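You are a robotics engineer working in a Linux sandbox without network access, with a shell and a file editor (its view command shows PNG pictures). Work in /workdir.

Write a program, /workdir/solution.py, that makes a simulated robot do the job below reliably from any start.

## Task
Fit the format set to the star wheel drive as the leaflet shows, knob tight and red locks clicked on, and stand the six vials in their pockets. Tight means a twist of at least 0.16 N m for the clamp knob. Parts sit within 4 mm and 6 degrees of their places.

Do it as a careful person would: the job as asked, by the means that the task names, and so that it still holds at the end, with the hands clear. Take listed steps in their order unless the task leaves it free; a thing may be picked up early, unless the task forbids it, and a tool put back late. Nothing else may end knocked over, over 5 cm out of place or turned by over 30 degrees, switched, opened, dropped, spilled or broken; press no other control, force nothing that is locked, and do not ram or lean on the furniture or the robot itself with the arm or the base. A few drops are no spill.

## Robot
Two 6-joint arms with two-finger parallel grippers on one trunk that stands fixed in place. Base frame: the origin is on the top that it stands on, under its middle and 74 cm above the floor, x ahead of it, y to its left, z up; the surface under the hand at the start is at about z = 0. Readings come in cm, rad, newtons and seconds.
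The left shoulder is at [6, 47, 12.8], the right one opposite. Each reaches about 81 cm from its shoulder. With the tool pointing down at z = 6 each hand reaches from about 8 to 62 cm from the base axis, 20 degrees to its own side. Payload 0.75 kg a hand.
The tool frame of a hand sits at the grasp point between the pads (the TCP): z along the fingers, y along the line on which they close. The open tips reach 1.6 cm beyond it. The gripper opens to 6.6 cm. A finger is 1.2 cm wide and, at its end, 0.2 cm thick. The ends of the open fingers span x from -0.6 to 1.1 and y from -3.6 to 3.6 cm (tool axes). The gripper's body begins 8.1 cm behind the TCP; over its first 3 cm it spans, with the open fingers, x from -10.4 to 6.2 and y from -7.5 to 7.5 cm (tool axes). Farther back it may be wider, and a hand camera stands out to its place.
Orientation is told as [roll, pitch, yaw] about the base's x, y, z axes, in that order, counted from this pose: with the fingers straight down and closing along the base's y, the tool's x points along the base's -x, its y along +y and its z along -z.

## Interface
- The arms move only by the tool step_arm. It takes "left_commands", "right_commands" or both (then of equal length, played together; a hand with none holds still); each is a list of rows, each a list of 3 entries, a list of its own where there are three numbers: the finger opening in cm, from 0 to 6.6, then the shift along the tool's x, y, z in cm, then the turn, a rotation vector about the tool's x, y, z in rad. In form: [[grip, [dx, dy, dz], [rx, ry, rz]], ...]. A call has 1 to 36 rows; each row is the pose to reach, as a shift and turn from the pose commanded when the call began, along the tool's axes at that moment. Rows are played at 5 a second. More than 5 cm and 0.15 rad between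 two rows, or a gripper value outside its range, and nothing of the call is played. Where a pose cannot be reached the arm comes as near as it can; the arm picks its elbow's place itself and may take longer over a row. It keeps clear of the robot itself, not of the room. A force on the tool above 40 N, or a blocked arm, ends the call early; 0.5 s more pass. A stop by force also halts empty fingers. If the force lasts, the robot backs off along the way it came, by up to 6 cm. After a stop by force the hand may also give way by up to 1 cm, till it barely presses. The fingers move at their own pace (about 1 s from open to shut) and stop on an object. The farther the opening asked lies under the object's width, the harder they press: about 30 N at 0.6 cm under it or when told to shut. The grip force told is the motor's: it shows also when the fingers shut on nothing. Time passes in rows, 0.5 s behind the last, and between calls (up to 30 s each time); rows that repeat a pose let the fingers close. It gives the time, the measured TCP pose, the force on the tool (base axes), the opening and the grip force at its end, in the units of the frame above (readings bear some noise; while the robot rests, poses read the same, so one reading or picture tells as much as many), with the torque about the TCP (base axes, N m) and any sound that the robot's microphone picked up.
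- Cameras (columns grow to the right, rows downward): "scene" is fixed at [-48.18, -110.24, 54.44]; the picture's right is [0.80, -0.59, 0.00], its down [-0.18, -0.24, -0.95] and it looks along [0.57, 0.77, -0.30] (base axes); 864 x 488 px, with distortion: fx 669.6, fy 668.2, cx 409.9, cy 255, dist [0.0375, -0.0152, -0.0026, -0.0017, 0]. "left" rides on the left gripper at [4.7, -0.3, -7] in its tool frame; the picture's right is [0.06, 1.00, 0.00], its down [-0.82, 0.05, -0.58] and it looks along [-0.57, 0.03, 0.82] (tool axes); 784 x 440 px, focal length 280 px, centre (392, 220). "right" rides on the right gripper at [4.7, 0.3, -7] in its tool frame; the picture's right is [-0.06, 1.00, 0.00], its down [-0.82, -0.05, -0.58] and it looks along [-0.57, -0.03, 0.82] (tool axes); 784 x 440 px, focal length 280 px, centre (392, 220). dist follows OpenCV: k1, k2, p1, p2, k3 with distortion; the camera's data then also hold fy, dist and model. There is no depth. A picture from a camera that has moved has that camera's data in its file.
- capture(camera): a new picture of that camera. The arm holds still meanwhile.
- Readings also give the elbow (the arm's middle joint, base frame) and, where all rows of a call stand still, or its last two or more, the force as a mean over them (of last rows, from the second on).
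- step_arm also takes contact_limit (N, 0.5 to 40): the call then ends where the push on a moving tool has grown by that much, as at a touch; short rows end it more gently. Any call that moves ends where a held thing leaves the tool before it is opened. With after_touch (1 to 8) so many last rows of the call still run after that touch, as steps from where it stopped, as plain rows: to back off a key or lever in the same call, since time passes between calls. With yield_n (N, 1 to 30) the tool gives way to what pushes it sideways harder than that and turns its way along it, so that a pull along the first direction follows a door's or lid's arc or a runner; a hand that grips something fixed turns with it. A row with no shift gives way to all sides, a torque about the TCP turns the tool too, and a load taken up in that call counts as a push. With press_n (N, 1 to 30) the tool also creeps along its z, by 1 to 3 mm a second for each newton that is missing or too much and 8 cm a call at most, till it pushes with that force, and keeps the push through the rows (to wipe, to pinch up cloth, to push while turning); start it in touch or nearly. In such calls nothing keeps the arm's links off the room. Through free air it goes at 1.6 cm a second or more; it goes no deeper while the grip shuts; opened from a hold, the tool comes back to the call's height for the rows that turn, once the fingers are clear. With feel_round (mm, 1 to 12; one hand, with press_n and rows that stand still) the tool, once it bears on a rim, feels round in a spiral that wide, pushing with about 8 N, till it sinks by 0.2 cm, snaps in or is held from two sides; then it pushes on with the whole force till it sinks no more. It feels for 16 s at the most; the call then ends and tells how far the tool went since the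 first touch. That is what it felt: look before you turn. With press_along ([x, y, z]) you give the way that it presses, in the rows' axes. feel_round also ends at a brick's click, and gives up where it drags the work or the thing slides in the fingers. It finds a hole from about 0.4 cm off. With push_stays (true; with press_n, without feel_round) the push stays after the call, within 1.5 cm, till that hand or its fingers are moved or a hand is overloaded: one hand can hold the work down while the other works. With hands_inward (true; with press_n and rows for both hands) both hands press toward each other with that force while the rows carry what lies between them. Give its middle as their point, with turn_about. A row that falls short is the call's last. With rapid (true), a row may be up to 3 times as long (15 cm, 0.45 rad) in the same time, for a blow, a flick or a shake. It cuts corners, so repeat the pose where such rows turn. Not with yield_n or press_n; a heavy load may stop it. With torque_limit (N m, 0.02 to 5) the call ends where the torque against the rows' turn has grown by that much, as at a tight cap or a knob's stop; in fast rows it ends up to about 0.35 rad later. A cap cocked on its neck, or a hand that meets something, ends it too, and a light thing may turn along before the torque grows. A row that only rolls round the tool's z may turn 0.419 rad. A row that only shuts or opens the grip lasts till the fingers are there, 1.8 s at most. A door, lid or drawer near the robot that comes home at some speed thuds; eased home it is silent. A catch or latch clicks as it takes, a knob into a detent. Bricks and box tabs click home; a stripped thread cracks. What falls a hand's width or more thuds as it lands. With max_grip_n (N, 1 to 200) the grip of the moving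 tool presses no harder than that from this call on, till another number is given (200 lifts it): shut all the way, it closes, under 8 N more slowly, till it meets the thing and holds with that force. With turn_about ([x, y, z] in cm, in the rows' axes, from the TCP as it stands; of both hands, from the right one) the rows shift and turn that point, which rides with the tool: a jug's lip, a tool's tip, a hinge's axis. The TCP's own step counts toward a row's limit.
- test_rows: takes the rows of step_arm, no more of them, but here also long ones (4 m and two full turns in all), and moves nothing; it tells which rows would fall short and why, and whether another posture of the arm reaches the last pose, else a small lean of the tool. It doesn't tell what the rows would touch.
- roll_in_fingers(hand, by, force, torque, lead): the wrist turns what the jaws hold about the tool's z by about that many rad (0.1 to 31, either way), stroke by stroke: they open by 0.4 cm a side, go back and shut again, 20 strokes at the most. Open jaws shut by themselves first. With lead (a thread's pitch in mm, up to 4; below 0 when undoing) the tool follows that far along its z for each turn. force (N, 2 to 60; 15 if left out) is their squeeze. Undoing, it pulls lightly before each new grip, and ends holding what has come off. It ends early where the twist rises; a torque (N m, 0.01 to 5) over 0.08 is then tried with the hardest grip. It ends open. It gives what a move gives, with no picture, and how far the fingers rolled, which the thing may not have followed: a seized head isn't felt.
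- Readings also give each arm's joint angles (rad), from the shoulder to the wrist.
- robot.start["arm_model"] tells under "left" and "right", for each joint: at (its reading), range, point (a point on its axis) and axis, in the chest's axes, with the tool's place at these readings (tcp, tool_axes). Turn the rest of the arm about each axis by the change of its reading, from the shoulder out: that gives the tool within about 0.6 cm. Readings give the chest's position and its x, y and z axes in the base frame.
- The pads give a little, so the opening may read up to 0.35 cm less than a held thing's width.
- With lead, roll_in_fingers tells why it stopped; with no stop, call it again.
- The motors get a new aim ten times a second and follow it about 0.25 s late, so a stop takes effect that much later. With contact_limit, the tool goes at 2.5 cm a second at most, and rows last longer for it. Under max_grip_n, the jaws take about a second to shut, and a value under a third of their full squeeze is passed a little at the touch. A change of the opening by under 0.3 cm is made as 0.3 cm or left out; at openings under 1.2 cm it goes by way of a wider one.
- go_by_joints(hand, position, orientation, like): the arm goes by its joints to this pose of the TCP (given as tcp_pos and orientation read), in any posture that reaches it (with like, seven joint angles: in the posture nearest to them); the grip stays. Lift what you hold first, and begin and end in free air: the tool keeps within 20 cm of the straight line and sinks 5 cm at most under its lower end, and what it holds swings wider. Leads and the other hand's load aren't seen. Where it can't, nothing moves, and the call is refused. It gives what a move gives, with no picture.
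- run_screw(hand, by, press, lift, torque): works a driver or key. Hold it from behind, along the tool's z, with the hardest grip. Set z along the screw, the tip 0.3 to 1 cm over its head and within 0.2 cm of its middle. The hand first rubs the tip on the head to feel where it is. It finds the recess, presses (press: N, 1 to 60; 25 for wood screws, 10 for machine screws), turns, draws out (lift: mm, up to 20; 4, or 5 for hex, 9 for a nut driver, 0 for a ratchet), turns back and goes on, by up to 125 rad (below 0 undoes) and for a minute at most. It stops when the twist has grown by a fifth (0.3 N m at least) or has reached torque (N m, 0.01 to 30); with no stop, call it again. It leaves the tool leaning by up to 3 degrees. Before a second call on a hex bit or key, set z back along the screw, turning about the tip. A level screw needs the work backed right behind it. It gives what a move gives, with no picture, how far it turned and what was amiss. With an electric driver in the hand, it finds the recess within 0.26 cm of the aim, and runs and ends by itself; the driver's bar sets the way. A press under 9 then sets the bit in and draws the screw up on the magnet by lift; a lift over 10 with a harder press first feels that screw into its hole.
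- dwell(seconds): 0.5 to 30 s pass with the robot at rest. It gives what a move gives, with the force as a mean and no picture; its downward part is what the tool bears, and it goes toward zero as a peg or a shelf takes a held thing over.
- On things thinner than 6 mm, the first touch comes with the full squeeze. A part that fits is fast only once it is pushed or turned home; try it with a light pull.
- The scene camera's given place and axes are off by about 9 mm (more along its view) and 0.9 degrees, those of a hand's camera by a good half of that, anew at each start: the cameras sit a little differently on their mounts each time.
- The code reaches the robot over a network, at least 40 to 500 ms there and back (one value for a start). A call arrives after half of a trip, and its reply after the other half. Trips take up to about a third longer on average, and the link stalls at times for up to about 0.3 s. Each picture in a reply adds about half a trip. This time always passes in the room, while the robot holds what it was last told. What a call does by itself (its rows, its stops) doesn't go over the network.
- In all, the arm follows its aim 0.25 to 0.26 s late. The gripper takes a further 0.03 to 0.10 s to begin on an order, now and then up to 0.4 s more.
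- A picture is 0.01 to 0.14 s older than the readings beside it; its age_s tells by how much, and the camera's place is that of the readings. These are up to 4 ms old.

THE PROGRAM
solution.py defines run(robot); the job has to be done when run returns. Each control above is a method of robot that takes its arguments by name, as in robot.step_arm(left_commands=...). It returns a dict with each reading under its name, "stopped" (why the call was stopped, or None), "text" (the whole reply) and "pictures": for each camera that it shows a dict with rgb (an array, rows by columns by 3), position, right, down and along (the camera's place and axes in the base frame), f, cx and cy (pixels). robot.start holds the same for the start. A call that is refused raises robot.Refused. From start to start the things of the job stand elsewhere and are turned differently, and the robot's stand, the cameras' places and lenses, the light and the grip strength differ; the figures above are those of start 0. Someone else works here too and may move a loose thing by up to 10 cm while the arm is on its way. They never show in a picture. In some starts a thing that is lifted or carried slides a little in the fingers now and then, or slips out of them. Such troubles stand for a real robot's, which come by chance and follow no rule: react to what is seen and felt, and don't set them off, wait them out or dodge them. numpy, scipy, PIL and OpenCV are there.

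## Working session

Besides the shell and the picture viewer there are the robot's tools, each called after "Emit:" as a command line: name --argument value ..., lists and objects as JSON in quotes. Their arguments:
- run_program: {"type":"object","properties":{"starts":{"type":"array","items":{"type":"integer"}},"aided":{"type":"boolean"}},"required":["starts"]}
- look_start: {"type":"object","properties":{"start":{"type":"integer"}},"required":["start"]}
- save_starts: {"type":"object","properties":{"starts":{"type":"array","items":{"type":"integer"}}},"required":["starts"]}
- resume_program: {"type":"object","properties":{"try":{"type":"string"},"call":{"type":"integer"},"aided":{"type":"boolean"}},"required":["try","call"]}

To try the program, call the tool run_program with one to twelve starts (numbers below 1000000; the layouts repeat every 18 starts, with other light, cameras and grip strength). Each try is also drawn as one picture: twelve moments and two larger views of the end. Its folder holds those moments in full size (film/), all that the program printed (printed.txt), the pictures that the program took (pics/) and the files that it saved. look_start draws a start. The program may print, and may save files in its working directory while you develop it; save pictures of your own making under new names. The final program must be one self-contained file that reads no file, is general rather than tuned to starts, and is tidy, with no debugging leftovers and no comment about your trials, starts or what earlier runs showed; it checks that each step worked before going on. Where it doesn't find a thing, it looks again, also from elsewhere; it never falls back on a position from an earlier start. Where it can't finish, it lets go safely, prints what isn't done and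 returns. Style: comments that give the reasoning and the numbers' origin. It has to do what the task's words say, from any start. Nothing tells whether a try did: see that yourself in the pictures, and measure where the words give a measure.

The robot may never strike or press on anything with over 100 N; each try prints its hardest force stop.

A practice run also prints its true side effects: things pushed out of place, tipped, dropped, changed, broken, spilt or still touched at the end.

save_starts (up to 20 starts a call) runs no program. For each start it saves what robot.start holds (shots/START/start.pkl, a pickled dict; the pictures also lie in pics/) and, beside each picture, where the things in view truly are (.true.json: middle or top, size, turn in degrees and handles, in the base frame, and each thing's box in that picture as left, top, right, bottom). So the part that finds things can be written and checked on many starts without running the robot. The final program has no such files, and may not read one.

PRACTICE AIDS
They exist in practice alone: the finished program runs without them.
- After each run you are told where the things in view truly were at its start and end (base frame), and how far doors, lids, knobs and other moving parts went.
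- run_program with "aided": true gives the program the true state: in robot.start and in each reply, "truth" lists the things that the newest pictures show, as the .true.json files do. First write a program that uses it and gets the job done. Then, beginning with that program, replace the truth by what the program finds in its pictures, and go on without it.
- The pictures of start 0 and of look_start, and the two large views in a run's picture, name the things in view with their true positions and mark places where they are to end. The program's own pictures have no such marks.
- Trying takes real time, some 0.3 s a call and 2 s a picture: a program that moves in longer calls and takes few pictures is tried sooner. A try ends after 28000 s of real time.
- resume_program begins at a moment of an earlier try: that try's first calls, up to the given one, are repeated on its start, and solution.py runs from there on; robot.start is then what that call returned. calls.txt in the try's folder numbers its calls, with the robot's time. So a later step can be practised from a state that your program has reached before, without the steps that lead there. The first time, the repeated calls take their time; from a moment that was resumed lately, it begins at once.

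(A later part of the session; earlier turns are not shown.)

Emit:
run_program --starts '[69,60,56,66,68,62,61,67,70,71]' --aided true

```text
start 69: the program ran to its end; ended at 1123 s after 587 calls; force stops 0; side effects: none; picture: runs/025_start69/film.png
truly, at the start (base frame, cm): bronze thrust ring middle [43.2, 44.0, 1.4], turned -164.0 degrees; thick steel washer middle [32.4, -2.5, 1.6], turned -4.0 degrees; star wheel middle [24.5, 25.3, 1.1], turned 88.0 degrees; star wheel middle [41.5, 25.7, 1.1], turned -112.0 degrees; curved guide middle [27.8, -14.8, 0.7], turned -98.0 degrees; curved guide middle [36.3, -28.9, 0.7], turned -70.0 degrees; test vial middle [46.1, -17.7, 3.9], turned -73.0 degrees; test vial middle [20.6, -34.9, 3.9], turned -168.0 degrees; test vial middle [40.0, -39.2, 3.9], turned -11.0 degrees; test vial middle [17.0, -23.8, 3.9], turned 136.0 degrees; test vial middle [56.4, -27.6, 3.9], turned -160.0 degrees; test vial middle [49.9, -37.5, 3.9], turned -26.0 degrees; clamp knob middle [19.8, 38.8, 1.6], turned 100.0 degrees; quick lock middle [12.6, -9.4, 1.1], turned 70.0 degrees; quick lock middle [14.3, -0.3, 1.1], turned -169.0 degrees; quick lock middle [40.6, -19.6, 1.1], turned -84.0 degrees
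truly, at the end (base frame, cm): thick steel washer middle [33.0, 1.0, 6.8], turned 9.0 degrees; star wheel middle [33.0, 1.0, 5.3], turned 90.0 degrees; star wheel middle [33.0, 1.0, 3.1], turned -180.0 degrees; curved guide middle [33.0, 8.6, 3.5], turned 90.0 degrees; curved guide middle [33.0, -6.5, 3.5], turned -90.0 degrees; test vial middle [37.5, 5.6, 5.1], turned -87.0 degrees; test vial middle [28.4, 5.6, 5.1], turned -97.0 degrees; test vial middle [33.1, -5.5, 5.1], turned 18.0 degrees; test vial middle [33.0, 7.3, 5.1], turned 166.0 degrees; test vial middle [28.5, -3.5, 5.1], turned -152.0 degrees; test vial middle [37.5, -3.5, 5.1], turned 68.0 degrees; clamp knob middle [33.0, 1.0, 8.9], turned 127.0 degrees; quick lock middle [27.2, -6.4, 5.3], turned 67.0 degrees; quick lock middle [38.8, 8.4, 5.3], turned 26.0 degrees; quick lock middle [27.2, 8.4, 5.3], turned 179.0 degrees; quick lock middle [38.8, -6.4, 5.3], turned -103.0 degrees
real 2035 s; cpu 308 calls 587 pics 128

start 60: the program ran to its end; ended at 1085 s after 599 calls; force stops 0; side effects: none; picture: runs/025_start60/film.png
truly, at the start (base frame, cm): bronze thrust ring middle [60.1, 42.8, 0.4], turned 54.0 degrees; thick steel washer middle [34.9, -1.4, 1.6], turned -106.0 degrees; star wheel middle [16.4, 16.3, 1.1], turned 169.0 degrees; star wheel middle [47.2, 18.5, 1.1], turned -110.0 degrees; curved guide middle [38.0, -23.7, 0.7], turned -90.0 degrees; curved guide middle [37.6, -33.0, 0.7], turned -92.0 degrees; test vial middle [18.3, -30.4, 3.9], turned 1.0 degrees; test vial middle [38.5, -40.7, 3.9], turned -70.0 degrees; test vial middle [7.6, -17.9, 3.9], turned 152.0 degrees; test vial middle [32.2, -41.2, 3.9], turned 6.0 degrees; test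 vial middle [16.3, -35.8, 3.9], turned -173.0 degrees; test vial middle [50.7, -41.2, 3.9], turned 37.0 degrees; clamp knob middle [27.9, 38.6, 1.6], turned -126.0 degrees; quick lock middle [24.4, -14.5, 1.1], turned -116.0 degrees; quick lock middle [23.7, -6.9, 1.1], turned -58.0 degrees; quick lock middle [15.6, -8.1, 1.1], turned -24.0 degrees
truly, at the end (base frame, cm): thick steel washer middle [38.0, -3.9, 6.8], turned -52.0 degrees; star wheel middle [38.0, -4.0, 5.3], turned -178.0 degrees; star wheel middle [38.0, -4.0, 3.1], turned -89.0 degrees; curved guide middle [38.0, 3.6, 3.5], turned 90.0 degrees; curved guide middle [38.0, -11.5, 3.5], turned -90.0 degrees; test vial middle [33.4, 0.5, 5.1], turned 74.0 degrees; test vial middle [42.6, -8.4, 5.1], turned 33.0 degrees; test vial middle [37.9, 2.4, 5.1], turned -164.0 degrees; test vial middle [38.1, -10.4, 5.1], turned 21.0 degrees; test vial middle [33.5, -8.5, 5.1], turned -19.0 degrees; test vial middle [42.6, 0.8, 5.1], turned 36.0 degrees; clamp knob middle [38.0, -4.0, 8.9], turned -176.0 degrees; quick lock middle [32.2, -11.4, 5.3], turned -118.0 degrees; quick lock middle [43.8, 3.4, 5.3], turned -13.0 degrees; quick lock middle [32.2, 3.4, 5.3], turned -18.0 degrees; quick lock middle [43.8, -11.4, 5.3], turned 77.0 degrees
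real 2075 s; cpu 284 calls 599 pics 125

start 56: the program ran to its end; ended at 1105 s after 594 calls; force stops 0; side effects: none; picture: runs/025_start56/film.png
truly, at the start (base frame, cm): bronze thrust ring middle [43.2, 42.1, 0.4], turned -165.0 degrees; thick steel washer middle [27.2, 38.7, 0.4], turned -161.0 degrees; star wheel middle [19.5, 14.0, 1.1], turned -90.0 degrees; star wheel middle [47.2, 18.5, 1.1], turned -110.0 degrees; curved guide middle [35.3, -22.2, 0.7], turned -99.0 degrees; curved guide middle [38.0, -30.2, 0.7], turned -90.0 degrees; test vial middle [17.7, -25.7, 3.9], turned 82.0 degrees; test vial middle [52.1, -49.2, 3.9], turned -69.0 degrees; test vial middle [53.5, -40.8, 3.9], turned -94.0 degrees; test vial middle [38.3, -44.6, 3.9], turned -137.0 degrees; test vial middle [16.0, -32.8, 3.9], turned -154.0 degrees; test vial middle [54.0, -29.5, 3.9], turned -113.0 degrees; clamp knob middle [56.9, 37.9, 1.6], turned 157.0 degrees; quick lock middle [51.6, -0.7, 1.1], turned -47.0 degrees; quick lock middle [50.0, 6.7, 1.1], turned -44.0 degrees; quick lock middle [18.4, -16.8, 1.1], turned 162.0 degrees
truly, at the end (base frame, cm): thick steel washer middle [38.0, -3.9, 6.8], turned -128.0 degrees; star wheel middle [38.0, -4.0, 5.3], turned -90.0 degrees; star wheel middle [38.0, -4.0, 3.1], turned -90.0 degrees; curved guide middle [38.0, -11.6, 3.5], turned -90.0 degrees; curved guide middle [38.0, 3.6, 3.5], turned 90.0 degrees; test vial middle [38.0, 2.4, 5.1], turned -171.0 degrees; test vial middle [42.6, -8.5, 5.1], turned 35.0 degrees; test vial middle [38.0, -10.3, 5.1], turned -46.0 degrees; test vial middle [33.5, -8.6, 5.1], turned -127.0 degrees; test vial middle [33.5, 0.6, 5.1],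 turned -77.0 degrees; test vial middle [42.7, 0.6, 5.1], turned -104.0 degrees; clamp knob middle [38.0, -4.0, 8.9], turned 112.0 degrees; quick lock middle [32.2, 3.4, 5.3], turned 65.0 degrees; quick lock middle [43.8, 3.4, 5.3], turned -69.0 degrees; quick lock middle [32.2, -11.4, 5.3], turned 160.0 degrees; quick lock middle [43.8, -11.4, 5.3], turned -122.0 degrees
real 1992 s; cpu 261 calls 594 pics 124

start 66: the program ran to its end; ended at 1043 s after 575 calls; force stops 0; side effects: none; picture: runs/025_start66/film.png
truly, at the start (base frame, cm): bronze thrust ring middle [35.5, 44.7, 0.4], turned -103.0 degrees; thick steel washer middle [17.4, 2.7, 0.4], turned -172.0 degrees; star wheel middle [22.2, 22.6, 1.1], turned 10.0 degrees; star wheel middle [47.2, 18.5, 1.1], turned -110.0 degrees; curved guide middle [39.4, -22.3, 0.7], turned -96.0 degrees; curved guide middle [38.8, -33.8, 0.7], turned -76.0 degrees; test vial middle [52.7, -44.5, 3.9], turned -56.0 degrees; test vial middle [38.0, -43.3, 3.9], turned -137.0 degrees; test vial middle [14.4, -8.0, 3.9], turned -18.0 degrees; test vial middle [64.3, -32.7, 3.9], turned -36.0 degrees; test vial middle [20.1, -39.8, 3.9], turned -61.0 degrees; test vial middle [51.2, -14.5, 3.9], turned -142.0 degrees; clamp knob middle [30.0, 35.8, 1.8], turned -123.0 degrees; quick lock middle [26.3, 10.4, 1.1], turned -104.0 degrees; quick lock middle [22.3, -28.0, 1.1], turned -57.0 degrees; quick lock middle [23.8, -16.0, 1.1], turned 164.0 degrees
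truly, at the end (base frame, cm): thick steel washer middle [38.0, -4.0, 6.8], turned -173.0 degrees; star wheel middle [38.0, -4.0, 5.3], turned 90.0 degrees; star wheel middle [38.0, -4.0, 3.1], turned 180.0 degrees; curved guide middle [38.0, 3.6, 3.5], turned 90.0 degrees; curved guide middle [38.1, -11.6, 3.5], turned -90.0 degrees; test vial middle [42.6, -8.5, 5.1], turned 29.0 degrees; test vial middle [38.0, -10.3, 5.1], turned -114.0 degrees; test vial middle [38.1, 2.4, 5.1], turned 28.0 degrees; test vial middle [33.5, -8.4, 5.1], turned -22.0 degrees; test vial middle [33.4, 0.5, 5.1], turned 57.0 degrees; test vial middle [42.7, 0.5, 5.1], turned -145.0 degrees; clamp knob middle [38.0, -4.0, 8.9], turned -52.0 degrees; quick lock middle [43.8, 3.4, 5.3], turned -52.0 degrees; quick lock middle [43.8, -11.4, 5.3], turned -102.0 degrees; quick lock middle [32.2, -11.4, 5.3], turned 159.0 degrees; quick lock middle [32.2, 3.4, 5.3], turned -154.0 degrees
real 1889 s; cpu 253 calls 575 pics 123

start 68: the program ran to its end; ended at 1306 s after 600 calls; force stops 0; side effects: none; picture: runs/025_start68/film.png
truly, at the start (base frame, cm): bronze thrust ring middle [40.5, 47.8, 0.4], turned 21.0 degrees; thick steel washer middle [32.0, 47.5, 0.4], turned -53.0 degrees; star wheel middle [14.7, 15.6, 1.1], turned -102.0 degrees; star wheel middle [42.2, 23.5, 1.1], turned -110.0 degrees; curved guide middle [36.3, -17.6, 0.7], turned -91.0 degrees; curved guide middle [33.0, -25.2, 0.7], turned -90.0 degrees; test vial middle [37.1, -46.2, 3.9], turned 68.0 degrees; test vial middle [58.4, -39.1, 3.9], turned 23.0 degrees; test vial middle [47.6, -25.4, 3.9], turned -154.0 degrees; test vial middle [23.3, -32.0, 3.9], turned 134.0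 degrees; test vial middle [43.9, -32.9, 3.9], turned 24.0 degrees; test vial middle [60.2, -31.4, 3.9], turned 28.0 degrees; clamp knob middle [21.0, 35.3, 1.6], turned 162.0 degrees; quick lock middle [45.9, 11.1, 1.1], turned -146.0 degrees; quick lock middle [1.9, -7.3, 1.1], turned -64.0 degrees; quick lock middle [2.7, -25.7, 1.1], turned -143.0 degrees
truly, at the end (base frame, cm): thick steel washer middle [33.0, 1.0, 6.8], turned -52.0 degrees; star wheel middle [33.0, 1.0, 5.3], turned -89.0 degrees; star wheel middle [33.0, 1.0, 3.1], turned -179.0 degrees; curved guide middle [33.0, 8.6, 3.5], turned 91.0 degrees; curved guide middle [33.0, -6.6, 3.5], turned -90.0 degrees; test vial middle [33.0, -5.4, 5.1], turned 84.0 degrees; test vial middle [37.7, 5.6, 5.1], turned 34.0 degrees; test vial middle [37.5, -3.5, 5.1], turned -125.0 degrees; test vial middle [33.0, 7.3, 5.1], turned -179.0 degrees; test vial middle [28.4, 5.6, 5.1], turned 96.0 degrees; test vial middle [28.6, -3.4, 5.1], turned 55.0 degrees; clamp knob middle [33.0, 1.0, 8.9], turned 7.0 degrees; quick lock middle [38.8, 8.4, 5.3], turned 8.0 degrees; quick lock middle [38.8, -6.4, 5.3], turned -16.0 degrees; quick lock middle [27.2, -6.4, 5.3], turned 173.0 degrees; quick lock middle [27.2, 8.4, 5.3], turned -70.0 degrees
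real 2264 s; cpu 344 calls 600 pics 129

start 62: the program ran to its end; ended at 1270 s after 604 calls; force stops 0; side effects: none; picture: runs/025_start62/film.png
truly, at the start (base frame, cm): bronze thrust ring middle [46.2, 40.7, 1.6], turned 145.0 degrees; thick steel washer middle [39.3, 37.4, 1.6], turned -63.0 degrees; star wheel middle [12.5, 15.1, 1.1], turned -118.0 degrees; star wheel middle [42.2, 23.5, 1.1], turned -110.0 degrees; curved guide middle [33.0, -18.7, 0.7], turned -90.0 degrees; curved guide middle [36.9, -25.9, 0.7], turned -91.0 degrees; test vial middle [29.7, -33.4, 3.9], turned -36.0 degrees; test vial middle [36.0, -38.0, 3.9], turned -85.0 degrees; test vial middle [7.8, -18.3, 3.9], turned -68.0 degrees; test vial middle [33.0, -47.1, 3.9], turned -92.0 degrees; test vial middle [59.1, -27.6, 3.9], turned -121.0 degrees; test vial middle [44.9, -40.6, 3.9], turned -159.0 degrees; clamp knob middle [19.2, 36.5, 1.6], turned 165.0 degrees; quick lock middle [16.0, -11.6, 1.1], turned 124.0 degrees; quick lock middle [45.8, -7.7, 1.1], turned -178.0 degrees; quick lock middle [13.6, -6.2, 1.1], turned 107.0 degrees
truly, at the end (base frame, cm): thick steel washer middle [33.0, 1.0, 6.8], turned -51.0 degrees; star wheel middle [33.0, 1.0, 5.3], turned -89.0 degrees; star wheel middle [33.0, 1.0, 3.1], turned -89.0 degrees; curved guide middle [33.0, -6.5, 3.5], turned -90.0 degrees; curved guide middle [33.1, 8.6, 3.5], turned 90.0 degrees; test vial middle [28.4, 5.5, 5.1], turned 22.0 degrees; test vial middle [33.0, 7.4, 5.1], turned -22.0 degrees; test vial middle [33.2, -5.3, 5.1], turned -61.0 degrees; test vial middle [28.6, -3.6, 5.1], turned -107.0 degrees; test vial middle [37.5, 5.7, 5.1], turned -163.0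 degrees; clamp knob middle [33.0, 1.0, 8.9], turned -53.0 degrees; quick lock middle [27.2, -6.4, 5.3], turned 94.0 degrees; quick lock middle [38.8, 8.4, 5.3], turned -134.0 degrees; quick lock middle [27.2, 8.4, 5.3], turned 104.0 degrees; quick lock middle [38.8, -6.4, 5.3], turned 23.0 degrees; hub board middle [36.1, 38.3, 0.9], turned -89.0 degrees
real 2169 s; cpu 319 calls 604 pics 133

start 61: the program ran to its end; ended at 1147 s after 587 calls; force stops 0; side effects: none; picture: runs/025_start61/film.png
truly, at the start (base frame, cm): bronze thrust ring middle [48.8, 39.5, 1.3], turned -10.0 degrees; thick steel washer middle [32.6, 38.3, 0.4], turned 171.0 degrees; star wheel middle [28.7, 22.6, 1.1], turned -73.0 degrees; star wheel middle [47.2, 18.5, 1.1], turned -110.0 degrees; curved guide middle [33.6, -22.9, 0.7], turned -92.0 degrees; curved guide middle [38.0, -30.2, 0.7], turned -90.0 degrees; test vial middle [17.9, -38.2, 3.9], turned -173.0 degrees; test vial middle [46.1, -37.5, 3.9], turned 175.0 degrees; test vial middle [19.3, -19.7, 3.9], turned -32.0 degrees; test vial middle [11.9, -19.7, 3.9], turned 12.0 degrees; test vial middle [23.6, -45.2, 3.9], turned -123.0 degrees; test vial middle [19.4, -32.6, 3.9], turned -94.0 degrees; clamp knob middle [56.2, 41.4, 1.6], turned -38.0 degrees; quick lock middle [50.0, -0.3, 1.1], turned -39.0 degrees; quick lock middle [25.2, -1.5, 1.1], turned -138.0 degrees; quick lock middle [50.9, -12.5, 1.1], turned -174.0 degrees
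truly, at the end (base frame, cm): thick steel washer middle [38.0, -4.0, 6.8], turned -151.0 degrees; star wheel middle [38.0, -4.0, 5.3], turned -1.0 degrees; star wheel middle [38.0, -4.0, 3.1], turned 179.0 degrees; curved guide middle [38.0, -11.6, 3.5], turned -90.0 degrees; curved guide middle [38.0, 3.6, 3.5], turned 90.0 degrees; test vial middle [33.5, -8.5, 5.1], turned 0.0 degrees; test vial middle [42.7, 0.5, 5.1], turned -113.0 degrees; test vial middle [38.2, 2.5, 5.1], turned 58.0 degrees; test vial middle [33.6, 0.7, 5.1], turned 58.0 degrees; test vial middle [38.0, -10.4, 5.1], turned -68.0 degrees; test vial middle [42.5, -8.6, 5.1], turned -47.0 degrees; clamp knob middle [38.0, -4.0, 8.9], turned 8.0 degrees; quick lock middle [32.2, -11.4, 5.3], turned -65.0 degrees; quick lock middle [43.8, -11.4, 5.3], turned -171.0 degrees; quick lock middle [32.2, 3.4, 5.3], turned -142.0 degrees; quick lock middle [43.8, 3.4, 5.3], turned 101.0 degrees
real 2117 s; cpu 276 calls 587 pics 125

start 67: the program ran to its end; ended at 1081 s after 574 calls; force stops 1, the hardest at 40 N; side effects: none; picture: runs/025_start67/film.png
truly, at the start (base frame, cm): bronze thrust ring middle [64.1, 24.9, 0.4], turned 139.0 degrees; thick steel washer middle [17.6, 23.6, 0.4], turned -83.0 degrees; star wheel middle [30.5, 18.5, 1.1], turned -78.0 degrees; star wheel middle [47.2, 18.5, 1.1], turned -110.0 degrees; curved guide middle [10.9, -12.2, 0.7], turned -18.0 degrees; curved guide middle [40.8, -30.8, 0.7], turned -85.0 degrees; test vial middle [42.5, -38.3, 3.9], turned 111.0 degrees; test vial middle [42.8, -21.4, 3.9], turned -87.0 degrees; test vial middle [30.7, -51.0, 3.9], turned 161.0 degrees; test vial middle [42.2, -44.9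, 3.9], turned 0.0 degrees; test vial middle [20.1, -36.4, 3.9], turned 24.0 degrees; test vial middle [43.9, -51.1, 3.9], turned -79.0 degrees; clamp knob middle [50.0, 37.2, 2.8], turned -16.0 degrees; quick lock middle [51.1, 1.6, 1.1], turned 178.0 degrees; quick lock middle [14.7, 14.9, 1.1], turned 70.0 degrees; quick lock middle [24.0, -8.7, 1.1], turned 143.0 degrees
truly, at the end (base frame, cm): thick steel washer middle [38.0, -4.0, 6.8], turned -155.0 degrees; star wheel middle [38.0, -4.0, 5.3], turned 0.0 degrees; star wheel middle [38.0, -4.0, 3.1], turned -90.0 degrees; curved guide middle [38.0, 3.6, 3.5], turned 90.0 degrees; curved guide middle [38.0, -11.6, 3.5], turned -90.0 degrees; test vial middle [33.4, 0.6, 5.1], turned -145.0 degrees; test vial middle [42.6, 0.6, 5.1], turned -117.0 degrees; test vial middle [42.5, -8.5, 5.1], turned -117.0 degrees; test vial middle [38.0, -10.3, 5.1], turned 50.0 degrees; test vial middle [38.0, 2.4, 5.1], turned 126.0 degrees; test vial middle [33.5, -8.5, 5.1], turned -49.0 degrees; clamp knob middle [38.0, -4.0, 8.9], turned -53.0 degrees; quick lock middle [32.2, -11.4, 5.3], turned 170.0 degrees; quick lock middle [32.2, 3.4, 5.3], turned 23.0 degrees; quick lock middle [43.8, -11.4, 5.3], turned 3.0 degrees; quick lock middle [43.8, 3.4, 5.3], turned 158.0 degrees
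real 1950 s; cpu 258 calls 574 pics 124

start 70: the program ran to its end; ended at 1203 s after 560 calls; force stops 0; side effects: none; picture: runs/025_start70/film.png
truly, at the start (base frame, cm): bronze thrust ring middle [48.3, 44.2, 0.4], turned 26.0 degrees; thick steel washer middle [58.2, 37.9, 0.4], turned 39.0 degrees; star wheel middle [17.3, 24.5, 1.1], turned -80.0 degrees; star wheel middle [45.0, 19.7, 1.1], turned -179.0 degrees; curved guide middle [29.5, -43.0, 0.7], turned -99.0 degrees; curved guide middle [40.1, -32.2, 0.7], turned -82.0 degrees; test vial middle [63.6, -30.5, 3.9], turned -114.0 degrees; test vial middle [37.4, -51.1, 3.9], turned -109.0 degrees; test vial middle [59.2, -49.9, 3.9], turned 36.0 degrees; test vial middle [18.2, -19.2, 3.9], turned 23.0 degrees; test vial middle [52.4, -53.4, 3.9], turned 173.0 degrees; test vial middle [44.5, -44.6, 3.9], turned 178.0 degrees; clamp knob middle [34.2, 20.8, 1.6], turned -89.0 degrees; quick lock middle [11.6, -1.2, 1.1], turned 126.0 degrees; quick lock middle [14.5, -14.2, 1.1], turned -18.0 degrees; quick lock middle [24.0, -20.1, 1.1], turned 120.0 degrees
truly, at the end (base frame, cm): thick steel washer middle [38.0, -3.9, 6.8], turned -36.0 degrees; star wheel middle [38.0, -4.0, 5.3], turned 1.0 degrees; star wheel middle [38.0, -4.0, 3.1], turned -179.0 degrees; curved guide middle [38.0, -11.6, 3.5], turned -90.0 degrees; curved guide middle [38.0, 3.7, 3.5], turned 90.0 degrees; test vial middle [33.4, -8.6, 5.1], turned -130.0 degrees; test vial middle [38.1, -10.4, 5.1], turned -48.0 degrees; test vial middle [42.6, 0.6, 5.1], turned 55.0 degrees; test vial middle [42.8, -8.4, 5.1], turned -82.0 degrees; test vial middle [33.4, 0.6, 5.1], turned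 -39.0 degrees; clamp knob middle [38.0, -4.0, 8.9], turned -112.0 degrees; quick lock middle [43.8, -11.4, 5.3], turned 73.0 degrees; quick lock middle [32.2, 3.4, 5.3], turned 66.0 degrees; quick lock middle [32.2, -11.4, 5.3], turned 157.0 degrees; quick lock middle [43.8, 3.4, 5.3], turned 116.0 degrees; hub board middle [42.5, 32.5, 0.9], turned -90.0 degrees
real 2096 s; cpu 250 calls 560 pics 122

start 71: the program ran to its end; ended at 1227 s after 582 calls; force stops 0; side effects: none; picture: runs/025_start71/film.png
truly, at the start (base frame, cm): bronze thrust ring middle [39.2, -0.5, 1.6], turned -162.0 degrees; thick steel washer middle [34.3, 44.0, 0.4], turned 145.0 degrees; star wheel middle [30.5, 18.5, 1.1], turned -78.0 degrees; star wheel middle [47.2, 18.5, 1.1], turned -110.0 degrees; curved guide middle [22.5, -42.9, 0.7], turned -9.0 degrees; curved guide middle [43.9, -28.6, 0.7], turned -88.0 degrees; test vial middle [46.1, -18.4, 3.9], turned -127.0 degrees; test vial middle [22.3, -13.9, 3.9], turned 127.0 degrees; test vial middle [32.5, -42.1, 3.9], turned -37.0 degrees; test vial middle [40.3, -19.3, 3.9], turned -126.0 degrees; test vial middle [47.1, -48.7, 3.9], turned 35.0 degrees; test vial middle [40.4, -42.8, 3.9], turned 48.0 degrees; clamp knob middle [44.9, 38.7, 1.6], turned 16.0 degrees; quick lock middle [8.5, 7.7, 1.1], turned 165.0 degrees; quick lock middle [8.7, -11.8, 1.1], turned -83.0 degrees; quick lock middle [24.2, -20.7, 1.1], turned -33.0 degrees
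truly, at the end (base frame, cm): thick steel washer middle [38.0, -4.0, 6.8], turned 177.0 degrees; star wheel middle [38.0, -4.0, 5.3], turned 0.0 degrees; star wheel middle [38.0, -4.0, 3.1], turned -90.0 degrees; curved guide middle [38.0, -11.6, 3.5], turned -90.0 degrees; curved guide middle [38.0, 3.6, 3.5], turned 90.0 degrees; test vial middle [42.6, 0.5, 5.1], turned -99.0 degrees; test vial middle [38.1, 2.5, 5.1], turned 143.0 degrees; test vial middle [33.6, -8.4, 5.1], turned -43.0 degrees; test vial middle [33.6, 0.6, 5.1], turned -17.0 degrees; test vial middle [38.1, -10.3, 5.1], turned 95.0 degrees; test vial middle [42.6, -8.5, 5.1], turned 138.0 degrees; clamp knob middle [38.0, -4.0, 8.9], turned 8.0 degrees; quick lock middle [43.8, -11.4, 5.3], turned 119.0 degrees; quick lock middle [32.2, -11.4, 5.3], turned -22.0 degrees; quick lock middle [32.2, 3.4, 5.3], turned -113.0 degrees; quick lock middle [43.8, 3.4, 5.3], turned -130.0 degrees
real 2149 s; cpu 282 calls 582 pics 127
```

```bash
cd /workdir && ls runs | tail -15 && grep -n stopped runs/025_start67/out.txt | head; cat dev/sm.py; cat dev/f1.py; cat dev/v1.py
```

```text
024_start45
024_start46
024_start48
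024_start50
024_start51
025_start56
025_start60
025_start61
025_start62
025_start66
025_start67
025_start68
025_start69
025_start70
025_start71
47:   [call 254 step_arm stopped: stopped in row 18 (right hand): the torque grew by the amount asked; the commanded pose is now the measured one ]
76:   [call 344 step_arm stopped: stopped in row 3 (left hand): the force on the tool passed its limit at 40 N (the readings are from after the stop); the commanded pose is now the measured one ]
"""short summary of a run: python3 sm.py RUN [start] [-v]"""
import sys,glob,re
run=int(sys.argv[1]); st=sys.argv[2] if len(sys.argv)>2 else '*'
for d in sorted(glob.glob(f'/workdir/runs/{run:03d}_start{st}')):
    print('####',d.split('/')[-1]); out=[]
    for l in open(d+'/out.txt'):
        l=l.rstrip()
        if l.startswith('=='): out.append('|'+l.split()[1][:4]+l.split()[-2])
        elif l.startswith(' take'): w=l.split(); out.append('T'+w[3][:2]+w[4 if w[4] in 'lr' else 5])
        elif l.startswith('  descend'): out.append('d'+'R'*l.count('R'))
        elif l.startswith('  hold'):
            v=[float(x) for x in re.search(r'\[(.*?)\]',l).group(1).split()]
            if max(map(abs,v[:3]))>3.5 or max(map(abs,v[3:5]))>4: out.append('H'+l.split()[1]+str(v).replace(',',''))
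        elif l.startswith('  aim'):
            v=[float(x) for x in re.search(r'\[(.*?)\]',l).group(1).split()]
            if max(map(abs,v[:2]))>1.2: out.append('A'+str(v).replace(',',''))
        elif l.startswith('  true'): out.append('t'+l.split(']')[1].split()[0])
        elif l.startswith('  seen') or l.startswith('  near'):
            v=[float(x) for x in re.search(r'\[(.*?)\]',l).group(1).split()]
            if 'MISS' in l or max(map(abs,v[:3]))>3: out.append('\n'+l+'\n')
        elif l.startswith('  click'): out.append('c'+l.split()[1][0]+l.split()[2])
        elif l.startswith('  screw'): out.append('screw '+l.split()[1]+' %d strokes '%l.count('|')+' '.join(l.split()[-4:]))
        elif l.startswith('end'): out.append('\n'+re.sub(r"\(\d+, 'snap'\),? ?",'.',l)[:300])
        else: out.append('\n'+l[:200]+'\n')
    print(re.sub(r' *\n[ \n]*','\n ',' '.join(out)).strip())
import sys,pickle,numpy as np
run,st,a,b=map(int,sys.argv[1:5])
L=pickle.load(open(f'/workdir/runs/{run:03d}_start{st}/log.pkl','rb'))
for i in range(a-1,b):
    n,k,r=L['calls'][i]
    if n!='step_arm': print(i+1,n); continue
    h='left' if 'left_commands' in k else 'right'
    rows=k[h+'_commands']
    print(i+1,h[0],len(rows),np.round(rows[-1][1],2),np.round(rows[-1][2],3),'pos',r[h+'_tcp_pos'],'F',r[h+'_ft_force'],'T',r[h+'_ft_torque'],'op',r[h+'_opening'],'q',np.round(np.array(r[h+'_joint angles'])[[0,1,3,4,5,6]],2),r.get('heard') or '', 'STOP'*bool(r['stopped']))
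"""python3 v1.py RUN START x y z [n] [first view]: the nearest late views of a point, zoomed"""
from lib import *
import sys
def crops(run,start,p,n=2,first=None,z=2,size=(520,400)):
    L=load(run,start); p=np.array(p,float); N=len(L['views']); first=N-30 if first is None else first
    c=[]
    for i in range(max(first,0),N):
        v=getview(L,i)
        if v.shows(v.project(p[None]))[0]: c.append((norm(v.eye-p),i))
    out=[]; seen=[]
    for d,i in sorted(c):
        v=getview(L,i)
        if all(norm(v.eye-e)>4 for e in seen) and len(out)<n:
            seen.append(v.eye); im=overlay(v,[],z,p,size); cv2.putText(im,'%s v%d d%.0f'%(start,i,d),(5,20),0,0.6,(0,255,255),2); out.append(im)
    while len(out)<n: out.append(np.zeros((size[1],size[0],3),np.uint8))
    print(start,[ (t['name'],t['centre'],t['tilt'],t['yaw']) for t in L['views'][-1]['truth'] or [] if norm(np.array(t['centre'])-p)<4])
    return out
if __name__=='__main__':
    a=sys.argv; cv2.imwrite('/workdir/viz/a.png',np.hstack(crops(int(a[1]),a[2],list(map(float,a[3:6])),*map(int,a[6:]))))
```

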